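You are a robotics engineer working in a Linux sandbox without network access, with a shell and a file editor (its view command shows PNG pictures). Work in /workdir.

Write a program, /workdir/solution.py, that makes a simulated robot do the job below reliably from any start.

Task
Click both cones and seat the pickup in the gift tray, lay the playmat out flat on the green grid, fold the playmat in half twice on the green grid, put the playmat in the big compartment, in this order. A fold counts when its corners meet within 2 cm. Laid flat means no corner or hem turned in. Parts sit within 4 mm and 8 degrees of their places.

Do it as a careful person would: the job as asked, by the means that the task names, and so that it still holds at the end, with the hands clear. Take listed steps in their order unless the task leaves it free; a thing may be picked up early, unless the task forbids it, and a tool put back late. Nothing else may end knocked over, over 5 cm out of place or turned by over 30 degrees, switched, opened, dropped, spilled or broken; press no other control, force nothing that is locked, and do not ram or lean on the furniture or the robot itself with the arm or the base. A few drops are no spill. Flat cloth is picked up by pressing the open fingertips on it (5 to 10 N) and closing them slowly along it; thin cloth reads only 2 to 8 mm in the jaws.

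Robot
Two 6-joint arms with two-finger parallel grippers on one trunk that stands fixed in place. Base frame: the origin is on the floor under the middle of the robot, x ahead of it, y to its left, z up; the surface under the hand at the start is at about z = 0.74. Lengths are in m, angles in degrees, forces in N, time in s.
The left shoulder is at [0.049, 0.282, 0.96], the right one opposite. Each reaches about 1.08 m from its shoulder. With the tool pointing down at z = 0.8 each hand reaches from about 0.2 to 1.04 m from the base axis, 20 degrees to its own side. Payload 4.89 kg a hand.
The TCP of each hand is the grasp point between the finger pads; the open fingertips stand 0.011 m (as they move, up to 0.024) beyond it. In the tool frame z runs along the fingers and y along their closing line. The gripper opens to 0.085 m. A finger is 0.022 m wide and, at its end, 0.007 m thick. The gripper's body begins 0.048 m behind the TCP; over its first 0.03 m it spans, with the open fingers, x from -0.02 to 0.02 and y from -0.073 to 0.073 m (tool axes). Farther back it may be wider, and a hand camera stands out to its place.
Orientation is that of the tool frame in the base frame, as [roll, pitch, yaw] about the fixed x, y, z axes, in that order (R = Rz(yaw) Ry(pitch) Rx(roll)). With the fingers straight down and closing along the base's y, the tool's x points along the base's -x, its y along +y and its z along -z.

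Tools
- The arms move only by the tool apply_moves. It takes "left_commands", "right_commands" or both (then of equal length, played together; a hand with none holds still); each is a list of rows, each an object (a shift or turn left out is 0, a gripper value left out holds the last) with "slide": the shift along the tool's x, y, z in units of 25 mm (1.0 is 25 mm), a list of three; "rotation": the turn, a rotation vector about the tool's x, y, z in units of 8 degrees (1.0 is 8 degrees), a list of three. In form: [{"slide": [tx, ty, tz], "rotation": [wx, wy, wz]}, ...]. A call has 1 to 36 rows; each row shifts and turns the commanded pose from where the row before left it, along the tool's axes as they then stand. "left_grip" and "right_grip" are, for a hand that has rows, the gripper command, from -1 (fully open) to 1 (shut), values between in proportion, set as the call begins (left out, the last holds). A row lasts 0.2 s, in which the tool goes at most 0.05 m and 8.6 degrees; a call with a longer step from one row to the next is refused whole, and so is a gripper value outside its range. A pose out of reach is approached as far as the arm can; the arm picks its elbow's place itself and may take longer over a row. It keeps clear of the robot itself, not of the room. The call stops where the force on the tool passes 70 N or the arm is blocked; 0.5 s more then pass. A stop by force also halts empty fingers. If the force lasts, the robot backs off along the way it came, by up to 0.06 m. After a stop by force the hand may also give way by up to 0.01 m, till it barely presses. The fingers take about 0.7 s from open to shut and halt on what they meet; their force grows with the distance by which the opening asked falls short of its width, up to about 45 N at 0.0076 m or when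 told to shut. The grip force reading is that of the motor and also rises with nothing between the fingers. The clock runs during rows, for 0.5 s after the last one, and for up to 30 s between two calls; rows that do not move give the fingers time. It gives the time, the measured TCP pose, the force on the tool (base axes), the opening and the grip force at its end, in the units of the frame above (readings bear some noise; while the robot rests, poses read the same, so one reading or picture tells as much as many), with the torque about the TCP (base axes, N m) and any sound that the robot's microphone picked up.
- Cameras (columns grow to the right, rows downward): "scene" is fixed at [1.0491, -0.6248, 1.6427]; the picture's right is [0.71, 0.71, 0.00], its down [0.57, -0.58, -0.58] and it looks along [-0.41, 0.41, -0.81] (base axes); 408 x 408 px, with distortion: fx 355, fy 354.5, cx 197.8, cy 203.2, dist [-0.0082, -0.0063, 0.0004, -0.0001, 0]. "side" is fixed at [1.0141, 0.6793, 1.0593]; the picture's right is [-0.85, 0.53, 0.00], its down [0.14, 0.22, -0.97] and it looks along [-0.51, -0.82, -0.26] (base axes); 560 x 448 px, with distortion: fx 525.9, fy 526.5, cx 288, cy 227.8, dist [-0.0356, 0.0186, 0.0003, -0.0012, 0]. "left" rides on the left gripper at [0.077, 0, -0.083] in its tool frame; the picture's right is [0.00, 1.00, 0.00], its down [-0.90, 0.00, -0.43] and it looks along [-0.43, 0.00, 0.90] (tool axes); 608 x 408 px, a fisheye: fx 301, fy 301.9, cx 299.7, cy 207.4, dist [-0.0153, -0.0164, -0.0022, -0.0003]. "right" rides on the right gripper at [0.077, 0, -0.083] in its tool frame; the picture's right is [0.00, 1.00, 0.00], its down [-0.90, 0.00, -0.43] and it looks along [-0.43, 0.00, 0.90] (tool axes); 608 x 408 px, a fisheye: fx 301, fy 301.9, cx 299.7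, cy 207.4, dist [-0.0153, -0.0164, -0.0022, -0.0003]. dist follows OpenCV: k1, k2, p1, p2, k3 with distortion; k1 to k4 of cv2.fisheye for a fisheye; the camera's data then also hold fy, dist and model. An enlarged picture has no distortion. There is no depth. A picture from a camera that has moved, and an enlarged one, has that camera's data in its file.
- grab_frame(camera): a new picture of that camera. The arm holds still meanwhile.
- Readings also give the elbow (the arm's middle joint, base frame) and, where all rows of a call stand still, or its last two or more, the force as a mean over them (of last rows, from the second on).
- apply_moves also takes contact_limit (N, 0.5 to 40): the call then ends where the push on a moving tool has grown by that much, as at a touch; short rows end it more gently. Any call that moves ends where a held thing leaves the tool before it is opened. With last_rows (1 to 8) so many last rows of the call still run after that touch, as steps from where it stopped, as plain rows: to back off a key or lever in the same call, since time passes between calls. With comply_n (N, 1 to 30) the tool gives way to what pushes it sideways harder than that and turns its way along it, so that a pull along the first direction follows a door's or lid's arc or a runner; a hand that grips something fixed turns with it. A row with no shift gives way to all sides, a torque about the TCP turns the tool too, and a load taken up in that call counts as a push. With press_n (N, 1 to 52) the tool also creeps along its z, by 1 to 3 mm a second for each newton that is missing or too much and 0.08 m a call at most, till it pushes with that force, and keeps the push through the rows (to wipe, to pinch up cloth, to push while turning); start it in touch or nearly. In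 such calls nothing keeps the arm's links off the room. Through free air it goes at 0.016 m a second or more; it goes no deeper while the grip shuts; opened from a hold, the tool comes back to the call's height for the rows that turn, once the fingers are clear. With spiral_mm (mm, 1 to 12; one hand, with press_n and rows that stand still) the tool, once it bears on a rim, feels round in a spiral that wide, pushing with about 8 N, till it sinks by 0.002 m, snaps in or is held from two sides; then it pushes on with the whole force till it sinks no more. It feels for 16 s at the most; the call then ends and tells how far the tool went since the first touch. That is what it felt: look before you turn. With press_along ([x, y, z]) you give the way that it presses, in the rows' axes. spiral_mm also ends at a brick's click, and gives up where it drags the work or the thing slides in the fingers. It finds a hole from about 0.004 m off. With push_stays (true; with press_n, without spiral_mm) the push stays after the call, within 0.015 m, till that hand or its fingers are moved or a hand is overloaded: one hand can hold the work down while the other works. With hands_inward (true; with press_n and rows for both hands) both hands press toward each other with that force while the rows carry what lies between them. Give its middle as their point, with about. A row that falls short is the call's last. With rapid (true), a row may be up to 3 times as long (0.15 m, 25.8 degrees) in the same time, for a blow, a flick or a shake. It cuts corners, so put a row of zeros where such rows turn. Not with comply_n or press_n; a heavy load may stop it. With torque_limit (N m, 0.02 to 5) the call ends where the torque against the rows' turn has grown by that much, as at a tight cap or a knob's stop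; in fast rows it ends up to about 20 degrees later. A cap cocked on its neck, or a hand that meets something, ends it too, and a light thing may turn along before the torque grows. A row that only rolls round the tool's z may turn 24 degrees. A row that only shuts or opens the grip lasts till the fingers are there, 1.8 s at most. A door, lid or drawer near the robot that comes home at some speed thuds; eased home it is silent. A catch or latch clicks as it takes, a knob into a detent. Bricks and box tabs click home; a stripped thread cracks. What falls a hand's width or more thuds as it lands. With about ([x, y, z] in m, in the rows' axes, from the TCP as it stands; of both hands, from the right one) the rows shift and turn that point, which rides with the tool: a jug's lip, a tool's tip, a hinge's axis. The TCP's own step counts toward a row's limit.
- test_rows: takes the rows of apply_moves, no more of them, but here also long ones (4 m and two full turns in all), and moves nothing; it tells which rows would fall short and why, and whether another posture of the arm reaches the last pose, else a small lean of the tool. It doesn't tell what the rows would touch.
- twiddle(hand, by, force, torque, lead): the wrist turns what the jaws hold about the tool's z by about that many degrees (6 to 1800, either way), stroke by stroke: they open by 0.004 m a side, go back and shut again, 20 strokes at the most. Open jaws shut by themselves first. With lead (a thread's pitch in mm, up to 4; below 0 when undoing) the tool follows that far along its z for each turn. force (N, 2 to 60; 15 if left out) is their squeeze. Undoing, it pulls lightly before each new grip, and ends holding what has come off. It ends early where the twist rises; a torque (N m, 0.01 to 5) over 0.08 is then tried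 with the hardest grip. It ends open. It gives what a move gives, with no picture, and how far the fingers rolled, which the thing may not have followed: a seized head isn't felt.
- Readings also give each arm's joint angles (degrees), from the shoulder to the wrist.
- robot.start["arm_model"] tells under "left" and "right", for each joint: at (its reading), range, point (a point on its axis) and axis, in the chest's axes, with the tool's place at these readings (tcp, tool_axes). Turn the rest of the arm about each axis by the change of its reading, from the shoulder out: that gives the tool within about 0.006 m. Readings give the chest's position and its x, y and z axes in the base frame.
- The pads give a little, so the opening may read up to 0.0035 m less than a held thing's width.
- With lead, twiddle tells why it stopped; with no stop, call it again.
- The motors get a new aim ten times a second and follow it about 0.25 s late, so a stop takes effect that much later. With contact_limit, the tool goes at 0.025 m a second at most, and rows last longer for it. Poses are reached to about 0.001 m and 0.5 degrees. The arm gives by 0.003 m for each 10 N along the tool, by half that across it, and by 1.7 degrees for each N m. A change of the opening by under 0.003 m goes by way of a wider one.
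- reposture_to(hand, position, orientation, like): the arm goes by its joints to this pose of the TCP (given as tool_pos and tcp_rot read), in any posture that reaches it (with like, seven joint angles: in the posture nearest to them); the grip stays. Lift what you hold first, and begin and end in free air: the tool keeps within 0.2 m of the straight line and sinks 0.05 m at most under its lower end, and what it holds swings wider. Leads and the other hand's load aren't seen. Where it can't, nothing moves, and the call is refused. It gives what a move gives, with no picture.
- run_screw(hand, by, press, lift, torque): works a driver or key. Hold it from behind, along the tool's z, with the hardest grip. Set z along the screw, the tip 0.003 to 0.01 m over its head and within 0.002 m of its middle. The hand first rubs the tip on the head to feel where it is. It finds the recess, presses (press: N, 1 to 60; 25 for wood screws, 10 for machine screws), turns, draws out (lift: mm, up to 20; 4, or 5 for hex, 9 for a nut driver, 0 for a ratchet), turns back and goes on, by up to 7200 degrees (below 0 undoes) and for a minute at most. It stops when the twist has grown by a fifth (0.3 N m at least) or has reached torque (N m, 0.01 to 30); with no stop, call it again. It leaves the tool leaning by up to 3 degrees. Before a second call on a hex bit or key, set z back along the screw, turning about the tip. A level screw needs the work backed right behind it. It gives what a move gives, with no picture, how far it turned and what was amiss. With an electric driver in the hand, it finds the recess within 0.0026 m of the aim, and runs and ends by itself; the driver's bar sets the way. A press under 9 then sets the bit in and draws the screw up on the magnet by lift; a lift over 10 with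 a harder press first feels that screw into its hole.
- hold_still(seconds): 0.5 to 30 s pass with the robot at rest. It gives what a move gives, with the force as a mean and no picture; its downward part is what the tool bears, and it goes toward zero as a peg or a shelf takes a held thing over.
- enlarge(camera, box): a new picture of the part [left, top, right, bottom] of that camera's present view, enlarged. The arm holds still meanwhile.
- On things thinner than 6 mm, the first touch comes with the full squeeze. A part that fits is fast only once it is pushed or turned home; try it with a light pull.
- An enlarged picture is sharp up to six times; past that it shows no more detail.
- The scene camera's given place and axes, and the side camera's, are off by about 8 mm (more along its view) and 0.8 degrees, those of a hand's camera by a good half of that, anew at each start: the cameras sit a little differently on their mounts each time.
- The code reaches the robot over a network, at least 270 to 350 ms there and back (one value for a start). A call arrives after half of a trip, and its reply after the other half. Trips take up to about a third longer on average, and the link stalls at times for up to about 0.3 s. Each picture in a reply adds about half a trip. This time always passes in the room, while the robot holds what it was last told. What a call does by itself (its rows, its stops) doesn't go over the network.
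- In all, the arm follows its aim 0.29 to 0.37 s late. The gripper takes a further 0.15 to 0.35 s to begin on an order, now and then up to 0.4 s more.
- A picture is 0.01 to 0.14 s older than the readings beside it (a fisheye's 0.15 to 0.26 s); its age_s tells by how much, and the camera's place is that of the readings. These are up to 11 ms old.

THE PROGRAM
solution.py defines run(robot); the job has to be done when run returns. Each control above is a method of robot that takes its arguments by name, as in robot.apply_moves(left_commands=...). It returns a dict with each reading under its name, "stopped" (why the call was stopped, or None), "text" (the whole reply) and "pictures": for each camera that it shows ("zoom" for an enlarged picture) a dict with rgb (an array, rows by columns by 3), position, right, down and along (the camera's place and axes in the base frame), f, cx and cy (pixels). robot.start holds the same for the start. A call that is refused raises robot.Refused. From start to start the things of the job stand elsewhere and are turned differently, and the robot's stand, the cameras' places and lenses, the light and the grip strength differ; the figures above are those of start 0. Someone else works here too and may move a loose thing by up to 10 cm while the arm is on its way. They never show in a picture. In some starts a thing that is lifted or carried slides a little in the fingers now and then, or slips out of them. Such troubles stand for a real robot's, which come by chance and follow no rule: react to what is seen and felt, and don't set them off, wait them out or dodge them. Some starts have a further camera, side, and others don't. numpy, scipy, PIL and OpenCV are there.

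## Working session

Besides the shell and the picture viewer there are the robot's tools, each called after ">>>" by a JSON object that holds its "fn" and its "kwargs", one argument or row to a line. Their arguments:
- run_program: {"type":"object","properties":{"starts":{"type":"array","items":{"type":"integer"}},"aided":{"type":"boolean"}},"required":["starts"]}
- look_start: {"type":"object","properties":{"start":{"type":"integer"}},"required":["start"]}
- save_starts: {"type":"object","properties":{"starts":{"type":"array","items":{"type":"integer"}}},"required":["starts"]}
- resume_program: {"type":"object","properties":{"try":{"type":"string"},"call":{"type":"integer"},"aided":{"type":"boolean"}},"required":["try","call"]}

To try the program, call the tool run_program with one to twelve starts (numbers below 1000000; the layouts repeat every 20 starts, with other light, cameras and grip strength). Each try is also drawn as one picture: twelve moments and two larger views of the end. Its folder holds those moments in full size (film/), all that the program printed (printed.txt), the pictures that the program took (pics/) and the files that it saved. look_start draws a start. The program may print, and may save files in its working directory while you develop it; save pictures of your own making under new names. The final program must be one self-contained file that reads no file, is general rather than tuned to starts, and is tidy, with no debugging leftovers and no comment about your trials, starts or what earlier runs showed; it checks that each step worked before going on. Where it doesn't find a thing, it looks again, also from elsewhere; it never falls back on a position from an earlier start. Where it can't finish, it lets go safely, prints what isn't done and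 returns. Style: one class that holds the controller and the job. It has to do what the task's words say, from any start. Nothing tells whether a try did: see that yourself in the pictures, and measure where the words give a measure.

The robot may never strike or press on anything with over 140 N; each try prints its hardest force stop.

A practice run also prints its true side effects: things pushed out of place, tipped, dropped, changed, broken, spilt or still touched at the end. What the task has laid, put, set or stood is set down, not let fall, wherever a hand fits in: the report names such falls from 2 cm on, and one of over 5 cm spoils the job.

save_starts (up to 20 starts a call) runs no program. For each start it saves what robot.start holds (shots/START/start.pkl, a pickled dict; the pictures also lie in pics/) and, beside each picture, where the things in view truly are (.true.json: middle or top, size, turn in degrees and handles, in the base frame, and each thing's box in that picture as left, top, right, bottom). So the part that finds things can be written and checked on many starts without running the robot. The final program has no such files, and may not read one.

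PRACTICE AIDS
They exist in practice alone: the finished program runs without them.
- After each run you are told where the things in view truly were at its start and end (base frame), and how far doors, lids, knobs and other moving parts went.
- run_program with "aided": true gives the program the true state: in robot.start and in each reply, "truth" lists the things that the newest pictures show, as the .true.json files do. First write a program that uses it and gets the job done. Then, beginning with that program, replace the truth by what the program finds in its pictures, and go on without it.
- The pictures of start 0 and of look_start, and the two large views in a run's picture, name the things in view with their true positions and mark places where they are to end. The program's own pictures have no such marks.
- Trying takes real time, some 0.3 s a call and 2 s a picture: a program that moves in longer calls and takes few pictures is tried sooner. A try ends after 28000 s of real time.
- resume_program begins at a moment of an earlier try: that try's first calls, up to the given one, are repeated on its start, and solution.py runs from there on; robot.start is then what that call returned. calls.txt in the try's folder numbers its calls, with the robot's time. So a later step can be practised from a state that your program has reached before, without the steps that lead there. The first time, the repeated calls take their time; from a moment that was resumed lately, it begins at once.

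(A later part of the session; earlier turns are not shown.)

```bash
cd /workdir && sed -n 1,330p src/f_mat.py
```

```text
    # ---------------------------------------------------- handling the playmat
    #
    # Two hands share a hem: the direction way points outward from it, and grips gives for each hand its side
    # (1 is to the left of that direction) and its yaw from that direction.

    def fingertips(self, hand):
        now = self.measured(hand)
        return now[:3] + attitude(now).apply([0, 0, SHUT_TIP])

    def above(self, poses, gap):
        """Poses that have the shut fingertips on the table, raised till the fingers' lowest edge is at this height."""
        return {hand: p + [0, 0, gap + 0.011 * math.sin(math.radians(norm(p[4:]))), 0, 0, 0] for hand, p in poses.items()}

    def descend(self, poses, gap, opening):
        """Brings the hands over such poses and down till the fingertips are at this height; tells whether they got there."""
        gap += tip_length(opening) - SHUT_TIP
        routes = {hand: self.route(hand, p, TABLE + 0.1) for hand, p in self.above(poses, gap + 0.029).items()}
        return (self.move(routes, grips=dict.fromkeys(poses, opening), speed=0.18, settle=2)
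                and self.follow([self.above(poses, gap)], speed=0.06))

    def lift_off(self, hands, by=0.06, speed=0.12):
        self.move({hand: [self.raised(hand, by)] for hand in hands}, speed=speed)

    def nip(self, hands, force=7):
        """Presses the open fingertips on the cloth under them and shuts them; tells whether all hands hold it."""
        self.rest(hands, 2, press_n=force)
        self.rest(hands, grip=0.007, press_n=force)
        self.rest(hands, grip=0)
        self.lift_off(hands, 0.01, 0.05)
        for hand in hands: self.say('pinched', hand)
        return self.holds(hands)

    def pinch(self, goals, force=7, opening=PINCH):
        """Pinches up flat cloth at these poses (hand -> pose); tells whether all hands hold it."""
        return self.descend(goals, LAYER + 0.001, opening) and self.nip(goals, force)

    def holds(self, hands):
        return all(0.0012 < self.width(hand) < 0.025 for hand in hands)

    def release(self, hands, opening=PINCH):
        self.rest(hands, grip=opening)
        self.lift_off(hands, 0.07, 0.15)

    def carry(self, steps, speed, **options):
        """Takes cloth through these poses, and goes on after it has shifted in the jaws; tells whether it got there, still held."""
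        for _ in range(3):
            arrived = self.follow(steps, speed=speed, **options)
            if arrived or not self.slipped or not self.holds(steps[0]):
                break
            steps = steps[np.argmin([sum(norm(p[:3] - self.aim[hand][:3]) for hand, p in step.items()) for step in steps]):]
        return arrived and self.holds(steps[0])

    def abreast(self, grips, middle, way, half, splay=0):
        """Poses with the fingertips on the table, on a line across a direction; with a splay the fingers point inward."""
        return {hand: leaning(pose(middle + side * half * heading(way + 90), TABLE + SHUT_TIP, way + yaw), way - 90 * side, splay)
                for hand, (side, yaw) in grips.items()}

    def lifted(self, poses, height, way=0, shift=0, lean=0):
        """Such poses raised, shifted in a direction with the fingers pointing back by lean, and eased into reach."""
        return {hand: self.eased(hand, leaning(p + np.r_[shift * heading(way), height, 0, 0, 0], way + 180, lean))
                for hand, p in poses.items()}

    def swinging(self, grips, middles, ways, half, height, splay=0):
        """Poses that take hanging cloth from one place and direction to another."""
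        count = 2 + int(abs(ways[1] - ways[0]) / 20)
        return [self.lifted(self.abreast(grips, middle, way, half, splay), height)
                for middle, way in zip(np.linspace(*middles, count), np.linspace(*ways, count))]

    def laying(self, ends, way, length, drag):
        """Poses along which cloth that hangs by this length lands foot first and is drawn out flat toward the poses ends."""
        return [self.lifted(ends, share * length, way, -run * (length + drag))
                for share, run in ((1.1, 1), (0.97, 0.92), (0.7, 0.55), (0.4, 0.23))]

    def press(self, steps):
        """Brings the nearly shut fingertips down along these poses, presses the cloth flat and lifts them off."""
        self.follow(steps, speed=0.07, grips=dict.fromkeys(steps[0], 0.006))
        self.rest(steps[0], 2, press_n=5)
        self.lift_off(steps[0])

    def stroke_choices(self, strokes):
        """Pairs of poses in which the shut fingertips may begin and end two strokes, each (from, to)."""
        strokes = sorted(strokes, key=lambda stroke: -stroke[0][1])
        for splay, order in itertools.product((0, 10, 20, 30), (strokes, strokes[::-1])):
            if order[0][0][1] < order[1][0][1] - 0.06:
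                continue
            choices = []
            for hand, stroke, other in zip(HANDS, order, order[::-1]):
                inward, easiest = bearing(other[0] - stroke[0]), self.easiest_yaw(hand, stroke[0])
                yaw = easiest + wrap(inward + 90 - easiest, 180)
                choices.append([[self.eased(hand, leaning(pose(xy, TABLE + SHUT_TIP, yaw + turn), inward, splay)) for xy in stroke]
                                for turn in (0, math.copysign(180, easiest - yaw))])
            for left, right in itertools.product(*choices):
                steps = [{'left': a, 'right': b} for a, b in zip(left, right)]
                if self.margin(steps) > 0.008:
                    yield steps

    def rub(self, strokes, force, layers=1):
        """Presses the shut fingertips of both hands on the cloth and draws them along two strokes; tells whether they could."""
        choices = itertools.islice(self.stroke_choices(strokes), 16)
        steps = next((steps for steps in choices if self.reachable([self.above(steps[0], 0.03), *steps])), None)
        self.log('rub', np.round(strokes, 3).tolist(), steps and {hand: p[3:].round() for hand, p in steps[0].items()})
        if steps is None:
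            return False
        down = self.descend(steps[0], layers * LAYER + 0.002, 0.003)
        if down:
            self.rest(HANDS, 2, press_n=force)
            self.move({hand: [self.aim[hand] + steps[1][hand] - steps[0][hand]] for hand in HANDS}, speed=0.04, press_n=force, settle=1)
            for hand in HANDS: self.say('rubbed', hand)
        self.lift_off(HANDS)
        return down

    def grip_choices(self, stops, half):
        """The ways for two hands to share a hem, their jaws closing across it, that the wrists can take through stops."""
        for side, left, right in itertools.product((1, -1), *[range(-450, 451, 180)] * 2):
            grips = {'left': (side, left), 'right': (-side, right)}
            if all(self.can_turn(hand, pose(middle + s * half * heading(way + 90), 0, way + turn))
                   for middle, way in stops for hand, (s, turn) in grips.items()):
                yield grips

    def lay_down(self, way):
        """Lays whatever cloth hangs from the hands on the grid, drawn out in this direction, and lets go."""
        self.log('LAY DOWN', self.reading['stopped'], [self.width(hand) for hand in HANDS])
        holding = [hand for hand in HANDS if self.holds([hand])]
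        height = max([self.aim[hand][2] - TABLE - SHUT_TIP for hand in holding], default=0)
        if height > 0.03:
            for hand in set(HANDS) - set(holding):
                self.go(hand, *self.route(hand, self.parking(hand)), grip=PINCH)
            middle = np.mean([self.aim[hand][:2] for hand in holding], 0)
            shift = self.grid[:2] + (-0.02, -0.03) + min(height / 2, 0.15) * heading(way) - middle
            ends = {hand: pose(self.aim[hand][:2] + shift, TABLE + SHUT_TIP, self.aim[hand][3]) for hand in holding}
            self.carry(self.laying(ends, way, height / 1.1, 0) + [self.lifted(ends, 0.012)], 0.15)
        self.release(HANDS)

    # -------------------------------------- getting the playmat onto the grid

    def spot_heap(self, pics):
        """Middle and turn of the heaped mat, and whether all of it was in view; None if it doesn't show."""
        points = lattice(np.array([0.75, 0, 0]), (0.9, 1.6), 0.003)
        spots = at_height(points, TABLE + 0.022)
        sightings = []
        for pic in pics:
            green = colour(pic, 'lime') & (pic['hsv'][..., 1] > 0.25) & ~pic['hidden']
            for patch in patches(cleaned(sample(pic, green, spots) > 0.5, 1), 16, 400)[:1]:
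                middle, _, yaw = cv2.minAreaRect(points[patch].astype(np.float32))
                whole = not (sample(pic, ~pic['hidden'], spots) < 1)[grown(patch, 2)].any()
                sightings.append((patch.sum(), np.array([*middle, wrap(yaw, 90)]), whole))
        return max(sightings, key=lambda sighting: sighting[0])[1:] if sightings else None

    def nearer_hand(self, xy):
        return min(HANDS, key=lambda hand: norm(xy[:2] - self.base[hand][:2]))

    def find_heap(self):
        """Looks for the heaped mat and then at it from straight above; gives its middle and turn."""
        seen = self.search(self.spot_heap)
        for height in (0.24, 0.3, 0.34):
            require(seen, 'the playmat was not found')
            hand = self.nearer_hand(seen[0])
            self.travel({hand: self.within_reach(hand, pose(seen[0][:2] - [0.02, 0], TABLE + height))}, settle=1, grips={hand: OPEN})
            seen = self.spot_heap([self.look(hand)]) or self.search(self.spot_heap)
            if seen and seen[1]:
                break
        require(seen, 'the playmat was not found')
        self.log('heap', seen)
        return seen[0]

    def fetch_mat(self):
        """Takes the heaped mat by a fold on the side that faces the grid, and draws it onto the grid."""
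        for _ in range(3):
            heap, hand = self.find_heap() - [0, 0, 3], 'left'
            at, yaw = heap[:2] + turned((0, -0.066), heap[2]), heap[2] + 90
            self.travel({hand: self.eased(hand, pose(at, TABLE + 0.09, yaw))}, TABLE + 0.09, grips={hand: 0.05}, settle=1)
            self.go(hand, self.eased(hand, pose(at, TABLE + 0.045, yaw)), speed=0.1)
            self.rest([hand], grip=0.001)
            self.say('heap', hand)
            if self.holds([hand]):
                self.tow(hand, heap[2] - 90)
                return
            self.release([hand])

    def tow(self, hand, way):
        """Draws the mat that one hand holds over the grid toward the robot, so that its far end trails out open."""
        x, y = self.grid[:2] - (0, 0.04)
        at, yaw, turn = self.aim[hand][:2], self.aim[hand][3], wrap(180 - way)
        stops = [(at, 0.06, 0), (at + 0.08 * heading(way), 0.08, 0), ((x + 0.14, y + 0.07), 0.08, 0.3), ((x + 0.04, y + 0.01), 0.08, 0.65),
                 ((x - 0.07, y), 0.068, 0.95), ((x - 0.16, y), 0.04, 1), ((x - 0.175, y), 0.02, 1)]
        self.carry([{hand: self.eased(hand, pose(xy, TABLE + SHUT_TIP + height, yaw + share * turn))} for xy, height, share in stops], 0.15)
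        self.say('towed', hand)
        self.release([hand], 0.06)

    def retrieve(self):
        """Pinches the mat wherever it lies, lifts it and lays it on the grid."""
        at = self.find_heap()[:2]
        hand = self.nearer_hand(at)
        goal = {hand: self.eased(hand, pose(at, TABLE + SHUT_TIP))}
        self.make_way(hand, goal[hand])
        if self.descend(goal, 0.04, PINCH) and self.feel_down(hand, 0.045) and self.nip([hand]):
            self.carry([{hand: self.within_reach(hand, self.raised(hand, 0.3))}], 0.15)
        self.lay_down(180)

    # ------------------------------------------------ laying the playmat flat

    def bed(self, way):
        """Where the middle of the open mat is to lie when its length runs in this direction."""
        return self.grid[:2] + ((-0.025 + 0.015 * (abs(wrap(way)) < 45), -0.035) if abs(wrap(way, 180)) < 45 else (-0.035, -0.04))

    def table_edge(self):
        return self.grid[0] - GRID[0] / 2 - GRID_MARGIN

    def unrolling(self, grips, way, half, length):
        """Poses that lay the hanging mat out in this direction; away from the robot, it is drawn up over the table's edge."""
        last = self.bed(way + 90 * (length < MAT.mean())) + (length / 2 - PINCH_DEPTH - HEM_PULL) * heading(way)
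        ends, hang = self.abreast(grips, last, way, half, 14 * (half < 0.085)), length - PINCH_DEPTH - 0.01
        steps = self.laying(ends, way, hang, 0.03)
        if abs(wrap(way)) < 10:
            steps = [self.lifted(ends, hang + rise, way, self.table_edge() - last[0] + run) for rise, run in EDGE_DRAW]
        return steps + [self.lifted(ends, height, way, 0, lean) for height, lean in ((0.032, -25), (0.008, -25), (0.004, 0))]

    def plan_spread(self, chart):
        """The best way to take the mat near two corners of one hem and lay it out; None if there is none.

        If possible it is laid away from the robot and toward it by turns, so that each hem gets to hang out.
        """
        choices = []
        for flaw, pair in self.mat_hems(chart):
            way = bearing(pair[1]['tip'] - pair[-1]['tip']) - 90
            outs, points = {}, {}
            for side, corner in pair.items():
                outs[side] = way + np.clip(wrap(corner['ways'][side > 0] + 90 * side - way), -35, 35)
                slant = np.clip(side * wrap(corner['ways'][side < 0] - outs[side] - 180), -10, 25)
                inset = PINCH_INSET + PINCH_DEPTH * math.tan(math.radians(slant))
                points[side] = corner['tip'] - PINCH_DEPTH * heading(outs[side]) - side * inset * heading(outs[side] + 90)
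            for turn in wrap(np.array([0, 90, -90, 180]) - way):
                cost = flaw + abs(turn) / 200 + 0.8 * (abs(wrap(way + turn - 180 * self.lays)) > 45) + 0.5 * self.lies_askew(chart, turn)
                choices += [(cost, pair, points, outs, way, way + turn)] * int(abs(turn) < 125)
        for _, pair, points, outs, way, final in sorted(choices, key=lambda choice: choice[0])[:16]:
            plans = list(self.spread_choices(points, outs, way, final))
            if plans:
                self.log('spread plan', round(_, 2), round(way), round(final), min(plan[0] for plan in plans), {side: p.round(3) for side, p in points.items()})
                return dict(min(plans, key=lambda plan: plan[0])[1], pair=pair)
        return None

    def spread_choices(self, points, outs, way, final):
        """Ranked ways to pinch a hem at two points, across the directions outs, and turn it from one direction to another."""
        middle, half = (points[1] + points[-1]) / 2, min(norm(points[1] - points[-1]) / 2, 0.11)
        start, splay, apart = self.bed(final) - (MAT[0] / 2 + 0.03) * heading(final), 12 * (half < 0.1), max(half, 0.06)
        for grips in self.grip_choices([(middle, way), (start, final), (start + MAT[0] * heading(final), final)], 0.12):
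            goals = {hand: leaning(pose(points[side], TABLE + SHUT_TIP, outs[side] + yaw), outs[side] - 90 * side, splay)
                     for hand, (side, yaw) in grips.items()}
            if min(self.margin([{hand: p}]) for hand, p in goals.items()) < 0:
                continue
            cramped = self.clearance(goals) < 0.005
            leant = leaning(goals['left'], bearing(goals['right'][:2] - goals['left'][:2]), 30) + [0, 0, 0.014, 0, 0, 0]
            lift = [self.lifted(self.abreast(grips, middle - back * heading(way), way, apart, splay), height)
                    for back, height in ((0.01, 0.08), (0.06, 0.24))]
            lift += self.swinging(grips, (middle - 0.1 * heading(way), start), (way, final), apart, HANG, splay)[1:]
            margin = self.margin(lift + self.unrolling(grips, final, 0.12, MAT[0]) + [dict(goals, left=leant)] * int(cramped))
            if margin > 0:
                yield ((cramped, -round(min(margin, 0.011), 3), sum(abs(p[3]) for p in goals.values())),
                       {'goals': goals, 'leant': leant if cramped else None, 'grips': grips, 'lift': lift, 'start': start, 'way': final})

    def open_hem(self, pair, inset):
        """Draws two corners apart, pressing this far from their tips, so that the pleats in the hem between them come out."""
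        line = pair[1]['tip'] - pair[-1]['tip']
        along, short = line / norm(line), MAT[1] + 0.008 - norm(line)
        aside = np.clip((self.bed(0) - (pair[1]['tip'] + pair[-1]['tip']) / 2) @ along, -short / 2, short / 2)
        strokes = []
        for side, corner in pair.items():
            at = corner['tip'] + inset * heading(corner['ways'][0] + wrap(corner['ways'][1] - corner['ways'][0]) / 2)
            strokes.append((at, at + (aside + side * short / 2) * along + 0.012 * turned(along, -90)))
        return self.rub(strokes, 4)

    def spread(self, plan):
        """Takes the mat near two corners, lets it hang, draws the hem taut and lays the mat out."""
        goals, grips, way = plan['goals'], plan['grips'], plan['way']
        if plan['leant'] is None:
            held = self.pinch(goals)
        else:
            self.make_way('left', goals['left'])
            held = self.pinch({'left': goals['left']}) and self.go('left', plan['leant'], speed=0.08) and self.pinch({'right': goals['right']})
        if not (held and self.carry(plan['lift'], 0.18, settle=2)):
            self.lay_down(way)
            return
        self.follow([self.lifted(self.abreast(grips, plan['start'], way, 0.165), HANG)], contact_limit=2.5)
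        half = norm(self.fingertips('left') - self.fingertips('right')) / 2 - 0.002
        self.log('stretched', round(half, 3))
        steps = self.unrolling(grips, way, half, MAT[0] if half < MAT.mean() / 2 - PINCH_INSET else MAT[1])
        legs = ((steps[:2], 0.15, 2), (steps[2:-2], 0.15, 2), (steps[-2:], 0.06, 0))
        if not (self.holds(HANDS) and all(self.carry(leg, speed, settle=settle) for leg, speed, settle in legs)):
            self.lay_down(way)
            return
        self.rest(HANDS, 2, press_n=5)
        for opening in (0.025, PINCH + 0.008):
            self.rest(HANDS, grip=opening, press_n=5)
        pulls = {hand: HEM_PULL * heading(way) + 0.004 * side * heading(way + 90) for hand, (side, _) in grips.items()}
        self.move({hand: [self.aim[hand] + np.r_[pulls[hand], 0, 0, 0, 0]] for hand in HANDS}, speed=0.06, press_n=4)
        self.lift_off(HANDS, 0.07)

    def tauten(self, chart):
        """Draws the ends of a hem, or of a diagonal, apart if they lie too near each other; tells whether it did."""
        tips, ideal = self.four_tips(chart), rectangle(np.zeros(3), MAT)
        short, first, second = max((norm(ideal[a] - ideal[b]) - norm(tips[a] - tips[b]) - 0.006 * (b - a == 2), a, b)
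                                   for a, b in itertools.combinations(range(4), 2))
        skew = norm(tips[0] - tips[2]) - norm(tips[1] - tips[3])
        self.log('tauten', round(short, 3), first, second, round(skew, 3))
        if short < 0.017:
            if abs(skew) < 0.009:
                return False
            first, second = (1, 3) if skew > 0 else (0, 2)
        middle = tips.mean(0)
        ideal = middle + turned(ideal * 1.01, bearing([(ideal * (tips - middle)).sum(), cross(ideal, tips - middle).sum()]))
        strokes = []
        for k, other in ((first, second), (second, first)):
            along, inward = (tips[k] - tips[other]) / norm(tips[k] - tips[other]), (middle - tips[k]) / norm(middle - tips[k])
            at = tips[k] + 0.028 * inward
            strokes.append((at, at + (max((ideal[k] - tips[k]) @ along, 0) + 0.003) * along))
        return self.rub(strokes, 3)

    def smooth(self, chart):
        """Brushes corners that stand up outward and presses them down; tells whether there were any."""
        tips = self.four_tips(chart)
        blunt = tips[read(chart, 'border', tips) < 0.053]
        for tip in blunt:
            out, options = bearing(tip - tips.mean(0)), []
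            for hand, yaw in itertools.product(HANDS, wrap(out + 90, 180) + np.array([0, -180, 180])):
                steps = [self.lifted({hand: pose(tip, TABLE + SHUT_TIP, yaw)}, height, out, shift)
                         for shift, height in ((-0.042, 0.04), (-0.042, 0.01), (-0.015, 0.0055), (0.004, 0.003))]
                options.append(((self.margin(steps) < 0, norm(steps[-1][hand][4:]), norm(tip - self.base[hand][:2]) + abs(yaw) / 1000), steps))
            steps = min(options, key=lambda option: option[0])[1]
            self.log('smooth', tip.round(3))
```

```bash
cd /workdir && sed -n 330,640p src/f_mat.py
```

```text
            self.log('smooth', tip.round(3))
            self.travel(steps[0], TABLE + 0.1, grips=dict.fromkeys(steps[0], 0.006))
            self.press(steps[1:])
        return len(blunt) > 0

    def draw_onto_grid(self, chart):
        """Slides the open mat by its leading corners if it reaches beyond the grid; tells whether it did."""
        if outside(self.grid, GRID, chart['rim']).max() < 0.002:
            return False
        local, room = turned(chart['rim'] - self.grid[:2], -self.grid[2]), GRID / 2 - 0.012
        shift = turned(np.maximum(-room - local.min(0), 0) - np.maximum(local.max(0) - room, 0), self.grid[2])
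        tips = self.four_tips(chart)
        leading = tips[np.argsort(tips @ shift)[2:]]
        self.log('onto grid', shift.round(3))
        return self.rub([(at, at + shift) for at in leading + 0.12 * (tips.mean(0) - leading)], 3)

    def touch_up(self, chart, done):
        """Makes the next small correction that the open mat needs and notes it in done; tells whether it made one."""
        for correct, most in ((self.tauten, 4), (self.smooth, 1), (self.draw_onto_grid, 2)):
            if done.count(correct) < most and correct(chart):
                done.append(correct)
                return True
        return False

    def lay_flat(self):
        """Works on the mat till it lies flat on the grid, if possible with its pond near or to the left; gives its chart."""
        done = []
        while True:
            chart, plan = self.scan(), None
            if chart is not None and (outside(self.grid, GRID, chart['points'][chart['cloth']]) < 0).mean() > 0.4:
                if self.lies_open(chart) and (self.lays >= 4 or not self.lies_askew(chart)):
                    if self.touch_up(chart, done):
                        continue
                    if self.lies_flat(chart):
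                        return chart
                plan = self.plan_spread(chart)
            pleated = plan is not None and norm(plan['pair'][1]['tip'] - plan['pair'][-1]['tip']) < MAT[1] - 0.025
            if pleated and done.count(self.open_hem) < 2 and self.open_hem(plan['pair'], 0.013 if self.open_hem in done else 0.024):
                done.append(self.open_hem)
                continue
            require(self.lays < 10, 'the playmat could not be laid flat')
            done, self.lays = [], self.lays + 1
            if plan is None:
                self.retrieve()
            else:
                self.spread(plan)

    # ---------------------------------------------------------- the first fold

    def halfway(self, chart, way, side, inset):
        """The point that halves the open mat's length along a direction, at this inset from its edge on one side."""
        middle, length = chart['points'][chart['cloth']].mean(0), MAT[0]
        u, v = (turned(chart['rim'] - middle, -way) * [1, side]).T
        runs = np.arange(-length / 2 - 0.04, length / 2 + 0.04, MAP_STEP)
        edge = np.array([v[np.abs(u - run) < 0.002].max(initial=0) for run in np.clip(runs, 0.04 - length / 2, length / 2 - 0.04)])
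        edge = ndimage.gaussian_filter1d(edge, 8)
        line = middle + turned(np.stack([runs, side * (edge - 0.032)], 1), way)
        inside = np.flatnonzero(read(chart, 'cloth', line))
        arc = np.append(0, np.cumsum(norm(np.diff(line, axis=0))))
        point = line[np.abs(arc - (arc[inside[0]] + arc[inside[-1]]) / 2).argmin()]
        return point + side * (0.032 - inset) * heading(way + 90)

    def plan_fold(self, chart, shifts):
        """The best way to take the open mat at both ends of its middle line and lay it down doubled, crease to the left.

        The half with the pond goes underneath if the arms allow it. shifts moves the pinch on each side ahead.
        """
        x, y = self.grid[:2]
        hang, drag, along = (MAT[0] - PINCH) / 2, 0.04, self.box_of(chart)[0][2]
        crease = np.array([x - 0.04, np.clip(-0.06, y - 0.03, y) + MAT[0] / 4 - 0.02])
        start = crease - (hang + drag) * heading(90)
        for way in (along + 180, along):
            ends = {side: self.halfway(chart, way, side, 0.02) + shifts[side] * heading(way) for side in (1, -1)}
            way += wrap(bearing(ends[1] - ends[-1]) - 90 - way)
            final = way + wrap(90 - way)
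            if abs(final - way) > 135:
                continue
            middle, half = (ends[1] + ends[-1]) / 2, norm(ends[1] - ends[-1]) / 2
            plans = []
            for grips in self.grip_choices([(middle, way), (start, final), (crease, final)], half):
                goals, last = self.abreast(grips, middle, way, half), self.abreast(grips, crease, final, half + 0.001)
                lift = [self.lifted(goals, 0.6 * hang)] + self.swinging(grips, (middle, start), (way, final), half + 0.001, hang + 0.03)
                lay = self.laying(last, final, hang, drag) + [self.lifted(last, 0.024, 90, -0.006, 30), self.lifted(last, 0.0137, 90, 0, 40)]
                margin = self.margin([goals] + lift + lay)
                if margin > 0:
                    plans.append(((-round(min(margin, 0.01), 3), sum(abs(p[3]) for p in goals.values())),
                                  {'goals': goals, 'lift': lift, 'lay': lay, 'ends': last, 'way': way, 'grips': grips}))
            if plans:
                self.log('fold plan', round(way), min(plans, key=lambda plan: plan[0])[0])
                return min(plans, key=lambda plan: plan[0])[1]
        return None

    def lopsidedness(self, plan):
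        """For each side at which a hand holds up the mat's middle: how much farther the cloth reaches ahead than behind."""
        errors = {}
        for hand, (side, _) in plan['grips'].items():
            pic = self.look(hand)
            runs, insets = np.meshgrid(np.arange(0.05, 0.22, MAP_STEP), np.arange(0, 0.02, 0.002))
            lime = colour(pic, 'lime') & ~pic['hidden']
            errors[side] = 0
            for sense in (1, -1):
                spots = self.fingertips(hand)[:2] + turned(np.stack([sense * runs, -side * insets], -1), plan['way'])
                errors[side] += sense * runs[cleaned(sample(pic, lime, at_height(spots, TABLE + LAYER)) > 0.5, 1)].max(initial=0)
        self.log('lopsided', errors, [self.width(hand) for hand in HANDS])
        return errors

    def take_middle(self):
        """Lays the mat flat and pinches it up at both ends of its middle line, till its halves are even; gives the plan of the fold."""
        shifts = {1: -0.002, -1: -0.0005}
        for attempt in range(4):
            plan = self.plan_fold(self.lay_flat(), shifts)
            self.mark('flat')
            require(plan, 'the playmat lies out of reach for folding')
            if self.pinch(plan['goals'], 8, 0.038) and self.carry([self.lifted(plan['goals'], 0.04)], 0.08, settle=3):
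                errors = {side: error - EVEN[side] for side, error in self.lopsidedness(plan).items()}
                if max(map(abs, errors.values())) < 0.017 and abs(errors[1] - errors[-1]) < 0.0125 + 0.003 * attempt:
                    return plan
                shifts = {side: shifts[side] + np.clip(errors[side] / 2, -0.005, 0.005) for side in shifts}
            if self.follow([self.lifted(plan['goals'], 0.004)], speed=0.08):
                self.rest(HANDS, 2, press_n=4)
                self.rest(HANDS, grip=0.05, press_n=4)
            self.release(HANDS, 0.05)
        raise RuntimeError('the playmat could not be taken by its middle')

    def fold_once(self):
        """Lifts the flat mat by its middle, so that its halves hang together, and lays it down; gives its chart if they are flush."""
        plan = self.take_middle()
        if not (self.carry(plan['lift'], 0.15, settle=3) and self.carry(plan['lay'], 0.1)):
            self.lay_down(90)
            return None
        ends = plan['ends']
        self.rest(HANDS, grip=0.016)
        self.follow([self.lifted(ends, 0.042, 90, 0.028, 40), self.lifted(ends, 0.052)], speed=0.1)
        self.press([self.lifted(ends, 0.03, 90, 0.002), self.lifted(ends, 0.006, 90, 0.014)])
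        chart = self.scan(2)
        self.mark('fold1')
        return chart if self.lies_folded(chart, DOUBLED, (0.076, 0.076)) else None

    # -------------------------------------- taking all layers at the table's edge

    def steer(self, at, shift, turn):
        """Presses the open fingertips of one hand on the twice folded mat, and slides and turns it with them."""
        hand, opening = 'right', 0.07
        start = pose(at, TABLE + 4 * LAYER + 0.002 + tip_length(opening), 90 * (turn < -90))
        self.travel({hand: self.eased(hand, start + [0, 0, 0.03, 0, 0, 0])}, TABLE + 0.1, grips={hand: opening}, settle=2)
        if self.go(hand, start, speed=0.07):
            self.rest([hand], 2, press_n=7)
            self.go(hand, self.aim[hand] + np.r_[shift, 0, turn, 0, 0], speed=0.05, press_n=7, settle=1)
            self.say('steered', hand)
        self.lift_off([hand])

    def draw_to_edge(self, chart, layers):
        """Slides the folded mat toward the robot till its near end juts out over the table's edge; gives its near and far corners."""
        near, far = self.ends_of(chart)
        lengths = {side: far[side][0] - near[side][0] if layers == 2 else MAT[1] / 2 - 0.0025 for side in near}
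        aside = np.clip(-0.15 - near[-1][1], 0, 0.02)
        for attempt in range(4):
            near = {side: np.array([far[side][0] - lengths[side], tip[1]]) for side, tip in near.items()}
            misses = {side: self.table_edge() - OVERHANG[layers] - near[side][0] for side in near}
            self.log('misses', misses)
            if attempt == 3 or max(map(abs, misses.values())) < (0.006 if layers == 2 else 0.0035):
                break
            if layers == 2:
                spots = {side: near[side] + (0.048, -0.022 * side) for side in near}
                self.rub([(spot, spot + (misses[side] + math.copysign(0.0015, misses[side]), aside)) for side, spot in spots.items()], 4, layers)
            else:
                mean = (misses[1] + misses[-1]) / 2
                self.steer((near[1] + near[-1]) / 2 + (0.065, 0), (mean + math.copysign(0.0015, mean), aside),
                           math.degrees((misses[-1] - misses[1]) / norm(near[1] - near[-1])))
            chart, aside = self.scan(layers), 0
            require(chart, 'the playmat was lost from view')
            near, far = self.ends_of(chart)
        return near, far

    def clamp(self, ys, overhang, stances):
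        """Lifts the end that juts over the table's edge on the rear fingers, at ys (hand -> y), and shuts the jaws on it.

        stances lists, best first, each hand's lean and splay. Gives the stance taken, or None if the cloth isn't held.
        """
        def at(stance, x, z, opening=0.08):
            return {hand: slanted(np.array([self.table_edge() + x, ys[hand], TABLE + z]), 0, SIDE[hand], *stance[hand], opening) for hand in ys}

        def scoop(stance):
            low = min(overhang + 0.012, 0.08 * math.sin(math.radians(min(lean for lean, _ in stance.values()))) - 0.008 - 0.004 * (len(ys) == 1))
            back = -overhang - 0.016
            return [at(stance, x, z) for x, z in ((back - 0.004, 0.1), (back, 0.04), (back, -low), (-0.008, -low), (-0.006, -0.01), (-0.003, 0.004))]

        stance = next((stance for stance in stances if self.reachable(scoop(stance) + [at(stance, -0.003, 0.004, 0)])), None)
        require(stance, "the table's edge is out of reach")
        self.log('stance', stance, ys)
        steps = scoop(stance)
        self.travel(steps[0], TABLE + 0.1, grips=dict.fromkeys(ys, 0.08))
        if self.follow(steps[1:4], speed=0.1, settle=2) and self.follow(steps[4:], speed=0.05, settle=2):
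            for opening in (0.055, 0.03, 0.014, 0):
                self.follow([at(stance, -0.003, 0.004, opening)], speed=0.04, grips=dict.fromkeys(ys, opening), settle=3)
            self.rest(ys, 2)
            for hand in ys: self.say('clamped', hand)
            self.jaw_shots('clamped', ys)
            if self.holds(ys):
                return stance
        self.rest(ys, grip=0.08)
        self.follow([at(stance, -overhang - 0.03, 0.004), at(stance, -overhang - 0.03, 0.1)], speed=0.08)
        return None

    def fold_again(self, chart):
        """Clamps the near end of the doubled mat and carries it over onto the far end; gives its chart if all corners meet."""
        near, far = self.draw_to_edge(chart, 2)
        insets = {'left': 0.042, 'right': 0.018}
        ys = {hand: near[SIDE[hand]][1] - SIDE[hand] * insets[hand] for hand in HANDS}
        stance = self.clamp(ys, OVERHANG[2], [{'left': (lean + 8, 16 - splay), 'right': (lean, splay)} for lean in (34, 30, 26) for splay in (8, 0, -6)])
        if stance is None:
            return None
        starts = {hand: np.array([self.table_edge() - 0.003, ys[hand]]) for hand in HANDS}
        flaps = {'left': self.table_edge() - near[1][0], 'right': self.table_edge() - near[-1][0] - 0.009}

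        def arc(*stops):
            turn = bearing(far[1] - far[-1]) - 90
            right = far[-1] + turned((-flaps['right'], insets['right'] + 0.002), turn)
            ends = {'right': right, 'left': right + turned((flaps['right'] - flaps['left'], ys['left'] - ys['right']), turn)}
            return [{hand: self.eased(hand, slanted(at_height(starts[hand] + run * (ends[hand] - starts[hand]), TABLE + height),
                                                    turn * min(run, 1), SIDE[hand], lean, stance[hand][1])) for hand in HANDS}
                    for run, height, lean in stops]

        for stops in ([(0.2, 0.052, 20), (0.42, 0.106, 8), (0.55, 0.125, 0), (0.68, 0.117, -10), (0.84, 0.085, -20)], [(0.94, 0.042, -28)]):
            if not self.carry(arc(*stops), 0.1, settle=2):
                self.lay_down(0)
                return None
            chart = self.chart([self.look(hand) for hand in HANDS], TABLE + LAYER)
            self.note('mid', chart)
            seen = self.tips(chart, 0) if chart else far
            far = {side: seen[side] if norm(seen[side] - far[side]) < 0.025 else far[side] for side in far}
        if not self.carry(arc((1, 0.012, -35)), 0.07, settle=2):
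            self.lay_down(0)
            return None
        self.rest(HANDS, grip=0.014)
        self.follow(arc((1.11, 0.05, -35), (1.11, 0.09, -10)), speed=0.08)
        chart = self.scan(4)
        self.mark('fold2')
        flush = self.lies_folded(chart, QUARTERED, (0.038, 0.076)) and (np.sort(self.box_of(chart)[1]) < (0.168, 0.192)).all()
        return chart if flush else None

    def plan_stow(self, at):
        """Poses that bring the folded mat, clamped at this place, over the big compartment, lay it in and leave it; None if there are none."""
        hand, hang = 'right', MAT[1] / 2 - OVERHANG[4] + 0.006
        high, floor = hang + 0.085, TRAY_FLOOR + 0.012

        def held(xy, height, way, lean=0):
            return {hand: self.eased(hand, slanted(at_height(xy, TABLE + height), way, -1, lean))}

        lift = [held(at + (run, 0), height, 0, lean)
                for run, height, lean in ((0.015, 0.04, 22), (0.05, 0.1, 10), (0.1, hang + 0.02, 0), (0.11, high, 0))]
        for way in sorted(wrap(self.tray[2] + np.array([0, 180, 270])), key=abs):
            middle = self.compartment()[:2] + (CLAMP_OFFSET - 0.009) * heading(way + 90)
            start, end = middle + 0.092 * heading(way), middle - 0.048 * heading(way)
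            swing = [held(xy, high, turn) for xy, turn in zip(np.linspace(at + (0.11, 0), start, 7), np.linspace(0, way, 7))][1:]
            lay = [held(end + run * (start - end) + aside * heading(way + 90), floor + rise * hang, way, lean)
                   for run, aside, rise, lean in ((1, 0, 1.05, 0), (0.92, 0, 0.93, 3), (0.55, 0, 0.68, 14), (0.23, 0.002, 0.4, 25),
                                                  (0.03, 0.005, 0.17, 30), (0, 0, 0, 30))]
            leave = [held(end - 0.028 * heading(way), floor + height, way, lean) for height, lean in ((0.048, 30), (0.09, 10))]
            if self.reachable(lift + swing + lay + leave):
                self.log('stow plan', round(way), self.tray.round(3))
                return lift, swing, lay, leave
        return None

    def stow(self, chart):
        """Turns the folded mat's hems to the table's edge, clamps them and lays the mat in the big compartment; tells whether it lies there."""
        hand, middle = 'right', self.box_of(chart)[0][:2]
        self.steer(middle, (self.table_edge() + 0.13 - middle[0], 0), -180)
        chart = self.scan(4)
        require(chart, 'the playmat was lost from view')
        near, _ = self.draw_to_edge(chart, 4)
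        self.mark('twisted')
        at = np.array([self.table_edge() - 0.003, (near[1][1] + near[-1][1]) / 2 + CLAMP_OFFSET])
        self.go('left', *self.route('left', self.parking('left')))
        self.renew_tray(hand)
        plan = self.plan_stow(at)
        require(plan, 'the big compartment is out of reach')
        lift, swing, lay, leave = plan
        stances = [{hand: (lean, splay)} for lean in (42, 36, 30) for splay in (0, -10)]
        if not any(self.clamp({hand: at[1]}, OVERHANG[4], stances) for _ in range(2)):
            return False
        if not (self.carry(lift, 0.12, settle=2) and self.carry(swing, 0.14, settle=3) and self.carry(lay, 0.09, settle=1)):
            self.lay_down(180)
            return False
        self.peek('laid', hand)
        self.rest([hand], grip=0.016)
        self.follow(leave, speed=0.08)
        self.mark('stowed')
        return self.lies_stowed(hand)

    def lies_stowed(self, hand):
        """Looks whether the mat lies, still folded, within the walls of the big compartment."""
        self.renew_tray(hand)
        frame = self.compartment()
        self.travel({hand: self.within_reach(hand, pose(frame[:2] - (0.06, 0), TABLE + 0.25))}, settle=1, grips={hand: OPEN})
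        pic, points = self.look(hand), lattice(frame, COMPARTMENT + 0.1, 0.002)
        lime = colour(pic, 'lime') & (pic['hsv'][..., 1] > 0.25) & ~pic['hidden']
        seen = points[cleaned(sample(pic, lime, at_height(points, TABLE + TRAY_FLOOR + 4 * LAYER)) > 0.5, 1)]
        if len(seen) < 2600:
            return False
        size = sorted(cv2.minAreaRect(seen.astype(np.float32))[1])
        self.log('stowed', len(seen), np.round(size, 3), outside(frame, COMPARTMENT, seen).max().round(3))
        return outside(frame, COMPARTMENT, seen).max() < 0.008 and size[0] < 0.17 and 0.163 < size[1] < 0.2
```

```bash
cd /workdir && for s in 218 219 220; do echo "=== $s"; awk '/lopsided/{f=1} f{print} /START OVER|stowed [0-9]/{if(f) exit}' runs/054_start$s/log.txt | cut -c1-240; done
```

```text
=== 218
373.2 lopsided {-1: np.float64(-0.0020000000000000018), 1: np.float64(0.0050000000000000044)} [0.0024, 0.0023]
STATE fold1 call 194 clock 396.5 wall 657
396.5 folded [[0.302, 0.174], [0.294, 0.176]] [0.06  0.062] [0.182 0.313]
396.5 misses {-1: np.float64(-0.06380819690033185), 1: np.float64(-0.051158094433156276)}
396.5 rub [[[0.421, -0.162], [0.356, -0.142]], [[0.408, -0.032], [0.356, -0.012]]] {'left': array([  6., -10.,  -1.]), 'right': array([ 6., 10.,  1.])}
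409.2 rubbed left [0.3573, -0.0101, 0.7657, 5.473, -10.2242, -1.2826] F [1.9, 0.4, 5.4] w 0.0028 gf 0.1 []
409.2 rubbed right [0.3559, -0.1456, 0.7674, 5.5088, 10.063, 0.8695] F [0.8, -0.1, 1.9] w 0.0036 gf 0.1 []
413.9 misses {-1: np.float64(-0.0013176915990312232), 1: np.float64(-0.006500231458131889)}
413.9 rub [[[0.358, -0.141], [0.356, -0.141]], [[0.364, -0.013], [0.356, -0.013]]] {'left': array([ -2., -10.,   0.]), 'right': array([-2., 10., -0.])}
425.1 rubbed left [0.3559, -0.0096, 0.7665, -2.2913, -9.988, 0.5002] F [0.5, 0.9, 4.2] w 0.0028 gf 0.1 []
425.1 rubbed right [0.3558, -0.1445, 0.7671, -2.1, 9.8934, -0.3628] F [1.3, -0.4, 4.1] w 0.0023 gf 0.0 []
429.7 misses {-1: np.float64(8.072284669796703e-05), 1: np.float64(-0.003337897234016729)}
429.7 stance {'left': (38, 8), 'right': (30, 8)} {'left': np.float64(-0.03352615614003701), 'right': np.float64(-0.14410184238604618)}
452.8 clamped left [0.3113, -0.0304, 0.7628, -93.1512, -8.7637, -37.6165] F [0.6, -0.4, 3.1] w 0.0024 gf 29.7 []
452.8 clamped right [0.3144, -0.1478, 0.7674, 91.942, 8.4862, -30.3657] F [2.1, 0.4, 7.9] w 0.0029 gf 29.5 []
STATE fold2 call 236 clock 473.1 wall 833
473.1 folded [[0.158, 0.177], [0.14, 0.171]] [0.024 0.059] [0.164 0.182]
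491.6 steered right [0.4612, -0.1078, 0.7589, -90.0003, 0.1, -0.3] F [1.5, 0.0, 6.9] w 0.0717 gf 2.1 []
497.2 misses {-1: np.float64(-0.08816954893776241), 1: np.float64(-0.08993455253094751)}
512.3 steered right [0.3717, -0.086, 0.7593, 0.5003, 0.2017, -0.1982] F [2.4, -0.6, 7.5] w 0.0712 gf 2.0 []
517.9 misses {-1: np.float64(-0.0032331581258421282), 1: np.float64(-0.0023259934209645117)}
STATE twisted call 254 clock 517.9 wall 907
526.2 stow plan -77 [  0.569  -0.511 283.153]
526.2 stance {'right': (42, 0)} {'right': np.float64(-0.07168357265950581)}
547.7 clamped right [0.3104, -0.072, 0.7639, 89.961, 0.0809, -42.6] F [1.4, -0.5, 7.1] w 0.0044 gf 29.9 []
STATE stowed call 272 clock 568.4 wall 1022
574.4 START OVER
=== 219
385.4 lopsided {-1: np.float64(0.0), 1: np.float64(0.010000000000000009)} [0.0022, 0.0023]
STATE fold1 call 196 clock 414.3 wall 652
414.3 folded [[0.295, 0.175], [0.298, 0.178]] [0.061 0.066] [0.185 0.308]
414.3 misses {-1: np.float64(-0.06045802191497229), 1: np.float64(-0.053376585458904335)}
414.3 rub [[[0.568, -0.161], [0.506, -0.141]], [[0.56, -0.03], [0.506, -0.01]]] {'left': array([  3., -10.,  -1.]), 'right': array([ 3., 10.,  1.])}
427.2 rubbed left [0.5045, -0.0098, 0.7661, 2.9823, -10.0758, -0.7262] F [1.7, 0.4, 7.1] w 0.0022 gf 0.1 []
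427.2 rubbed right [0.5064, -0.1449, 0.7673, 3.3173, 9.895, 0.3722] F [0.4, 0.9, 3.3] w 0.0028 gf 0.1 []
432.0 misses {-1: np.float64(0.0033265826741953886), 1: np.float64(-0.0063554233207469)}
432.0 rub [[[0.504, -0.138], [0.509, -0.138]], [[0.513, -0.007], [0.506, -0.007]]] {'left': array([ -4., -10.,   1.]), 'right': array([-4., 10., -1.])}
443.0 rubbed left [0.5054, -0.0047, 0.7666, -4.0829, -9.7608, 0.8982] F [-0.9, 0.1, 1.2] w 0.0044 gf 0.0 []
443.0 rubbed right [0.5081, -0.1404, 0.7673, -4.4, 10.0702, -0.7749] F [-0.9, -0.7, 2.7] w 0.0033 gf 0.1 []
447.6 misses {-1: np.float64(0.002952528089624318), 1: np.float64(-0.006314110602534617)}
447.6 rub [[[0.504, -0.138], [0.509, -0.138]], [[0.513, -0.007], [0.506, -0.007]]] {'left': array([ -4., -10.,   1.]), 'right': array([-4., 10., -1.])}
458.9 rubbed left [0.5042, -0.0035, 0.767, -4.2, -9.8734, 0.7251] F [0.8, 0.1, 0.7] w 0.0044 gf 0.1 []
458.9 rubbed right [0.5066, -0.1407, 0.7668, -3.9913, 9.869, -0.7894] F [-1.5, -0.2, 4.2] w 0.0022 gf 0.0 []
463.7 misses {-1: np.float64(0.003919085338747408), 1: np.float64(-0.006276882360654934)}
463.7 stance {'left': (42, 8), 'right': (34, 8)} {'left': np.float64(-0.02685284664834761), 'right': np.float64(-0.1458948159593093)}
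485.8 clamped left [0.4602, -0.0234, 0.762, -93.4312, -8.9068, -42.0847] F [1.3, -0.3, 1.8] w 0.0023 gf 37.0 []
485.8 clamped right [0.4639, -0.1491, 0.7676, 92.9679, 8.6249, -34.6456] F [1.0, -1.0, 9.2] w 0.0027 gf 36.8 []
STATE fold2 call 244 clock 506.5 wall 810
506.5 folded [[0.146, 0.177], [0.147, 0.175]] [0.023 0.067] [0.155 0.184]
525.5 steered right [0.6089, -0.1005, 0.759, -89.7991, -0.1982, -0.5007] F [0.8, 0.1, 5.9] w 0.0714 gf 1.6 []
531.4 misses {-1: np.float64(-0.08029720620753944), 1: np.float64(-0.08013099907965981)}
546.4 steered right [0.5203, -0.0827, 0.7592, -0.0998, 0.0997, -0.2002] F [2.5, -0.4, 7.1] w 0.0707 gf 2.3 []
552.1 misses {-1: np.float64(0.0005882442465088289), 1: np.float64(-0.0013649010682700302)}
STATE twisted call 262 clock 552.1 wall 912
560.6 stow plan 7 [  0.727  -0.483 186.875]
560.6 stance {'right': (42, 0)} {'right': np.float64(-0.06656217270150733)}
582.1 clamped right [0.4608, -0.0659, 0.765, 89.7836, 0.1691, -42.4005] F [3.0, -0.9, 8.4] w 0.0044 gf 36.4 []
STATE stowed call 280 clock 600.8 wall 1009
608.7 stowed 3057 [0.152 0.178] -0.021
=== 220
283.6 lopsided {-1: np.float64(-0.0040000000000000036), 1: np.float64(0.006000000000000005)} [0.0026, 0.0021]
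STATE fold1 call 151 clock 310.1 wall 546
310.1 folded [[0.302, 0.173], [0.295, 0.176]] [0.059 0.063] [0.18  0.312]
310.1 misses {-1: np.float64(-0.06180555731289267), 1: np.float64(-0.04837544593692705)}
310.1 rub [[[0.469, -0.159], [0.406, -0.139]], [[0.456, -0.03], [0.406, -0.01]]] {'left': array([  6., -10.,  -1.]), 'right': array([ 6., 10.,  1.])}
323.1 rubbed left [0.4072, -0.0069, 0.7661, 6.0732, -10.1108, -1.379] F [2.3, -0.3, 6.4] w 0.0026 gf 0.0 []
323.1 rubbed right [0.4065, -0.1408, 0.767, 6.0, 10.1441, 1.0662] F [1.0, -0.2, 2.7] w 0.0026 gf 0.0 []
327.6 misses {-1: np.float64(-0.007540272970993633), 1: np.float64(9.218789123205395e-05)}
327.6 rub [[[0.415, -0.14], [0.406, -0.14]], [[0.408, -0.009], [0.409, -0.009]]] {'left': array([  3., -10.,  -1.]), 'right': array([ 3., 10.,  1.])}
338.2 rubbed left [0.4107, -0.0066, 0.7667, 3.4, -9.8826, -0.5871] F [-0.7, 0.6, 4.4] w 0.0033 gf 0.0 []
338.2 rubbed right [0.4075, -0.1423, 0.7669, 3.4, 9.8826, 0.5871] F [1.2, -0.4, 5.1] w 0.0019 gf 0.1 []
342.8 misses {-1: np.float64(0.0020498063866091765), 1: np.float64(0.003125183570924006)}
342.8 stance {'left': (42, 8), 'right': (34, 8)} {'left': np.float64(-0.02678473559733712), 'right': np.float64(-0.14042499562591548)}
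364.8 clamped left [0.3622, -0.024, 0.764, -93.3195, -8.842, -42.3005] F [2.0, 1.0, 6.4] w 0.0026 gf 23.7 []
364.8 clamped right [0.3638, -0.143, 0.7663, 92.3233, 8.4273, -34.4241] F [2.7, -0.9, 5.7] w 0.0029 gf 23.9 []
STATE fold2 call 190 clock 384.8 wall 710
384.8 folded [[0.151, 0.176], [0.14, 0.171]] [0.024 0.061] [0.157 0.181]
402.8 steered right [0.509, -0.1003, 0.7591, -89.6, 0.0007, -0.1] F [1.0, 0.5, 6.4] w 0.0717 gf 2.0 []
408.4 misses {-1: np.float64(-0.08961892932146132), 1: np.float64(-0.07058694029058354)}
422.7 steered right [0.4197, -0.0855, 0.759, -6.4, -0.0223, -0.1988] F [3.1, -0.3, 7.7] w 0.0713 gf 2.0 []
428.3 misses {-1: np.float64(-0.001821533452058155), 1: np.float64(3.099526652183826e-05)}
STATE twisted call 208 clock 428.3 wall 768
436.4 stow plan 19 [  0.634  -0.511 199.055]
436.4 stance {'right': (42, 0)} {'right': np.float64(-0.06009874101211779)}
457.2 clamped right [0.3599, -0.059, 0.7634, 89.8833, 0.2428, -42.5002] F [1.2, -1.3, 7.0] w 0.0056 gf 23.7 []
STATE stowed call 226 clock 476.6 wall 916
484.9 stowed 2718 [0.152 0.159] -0.023
```

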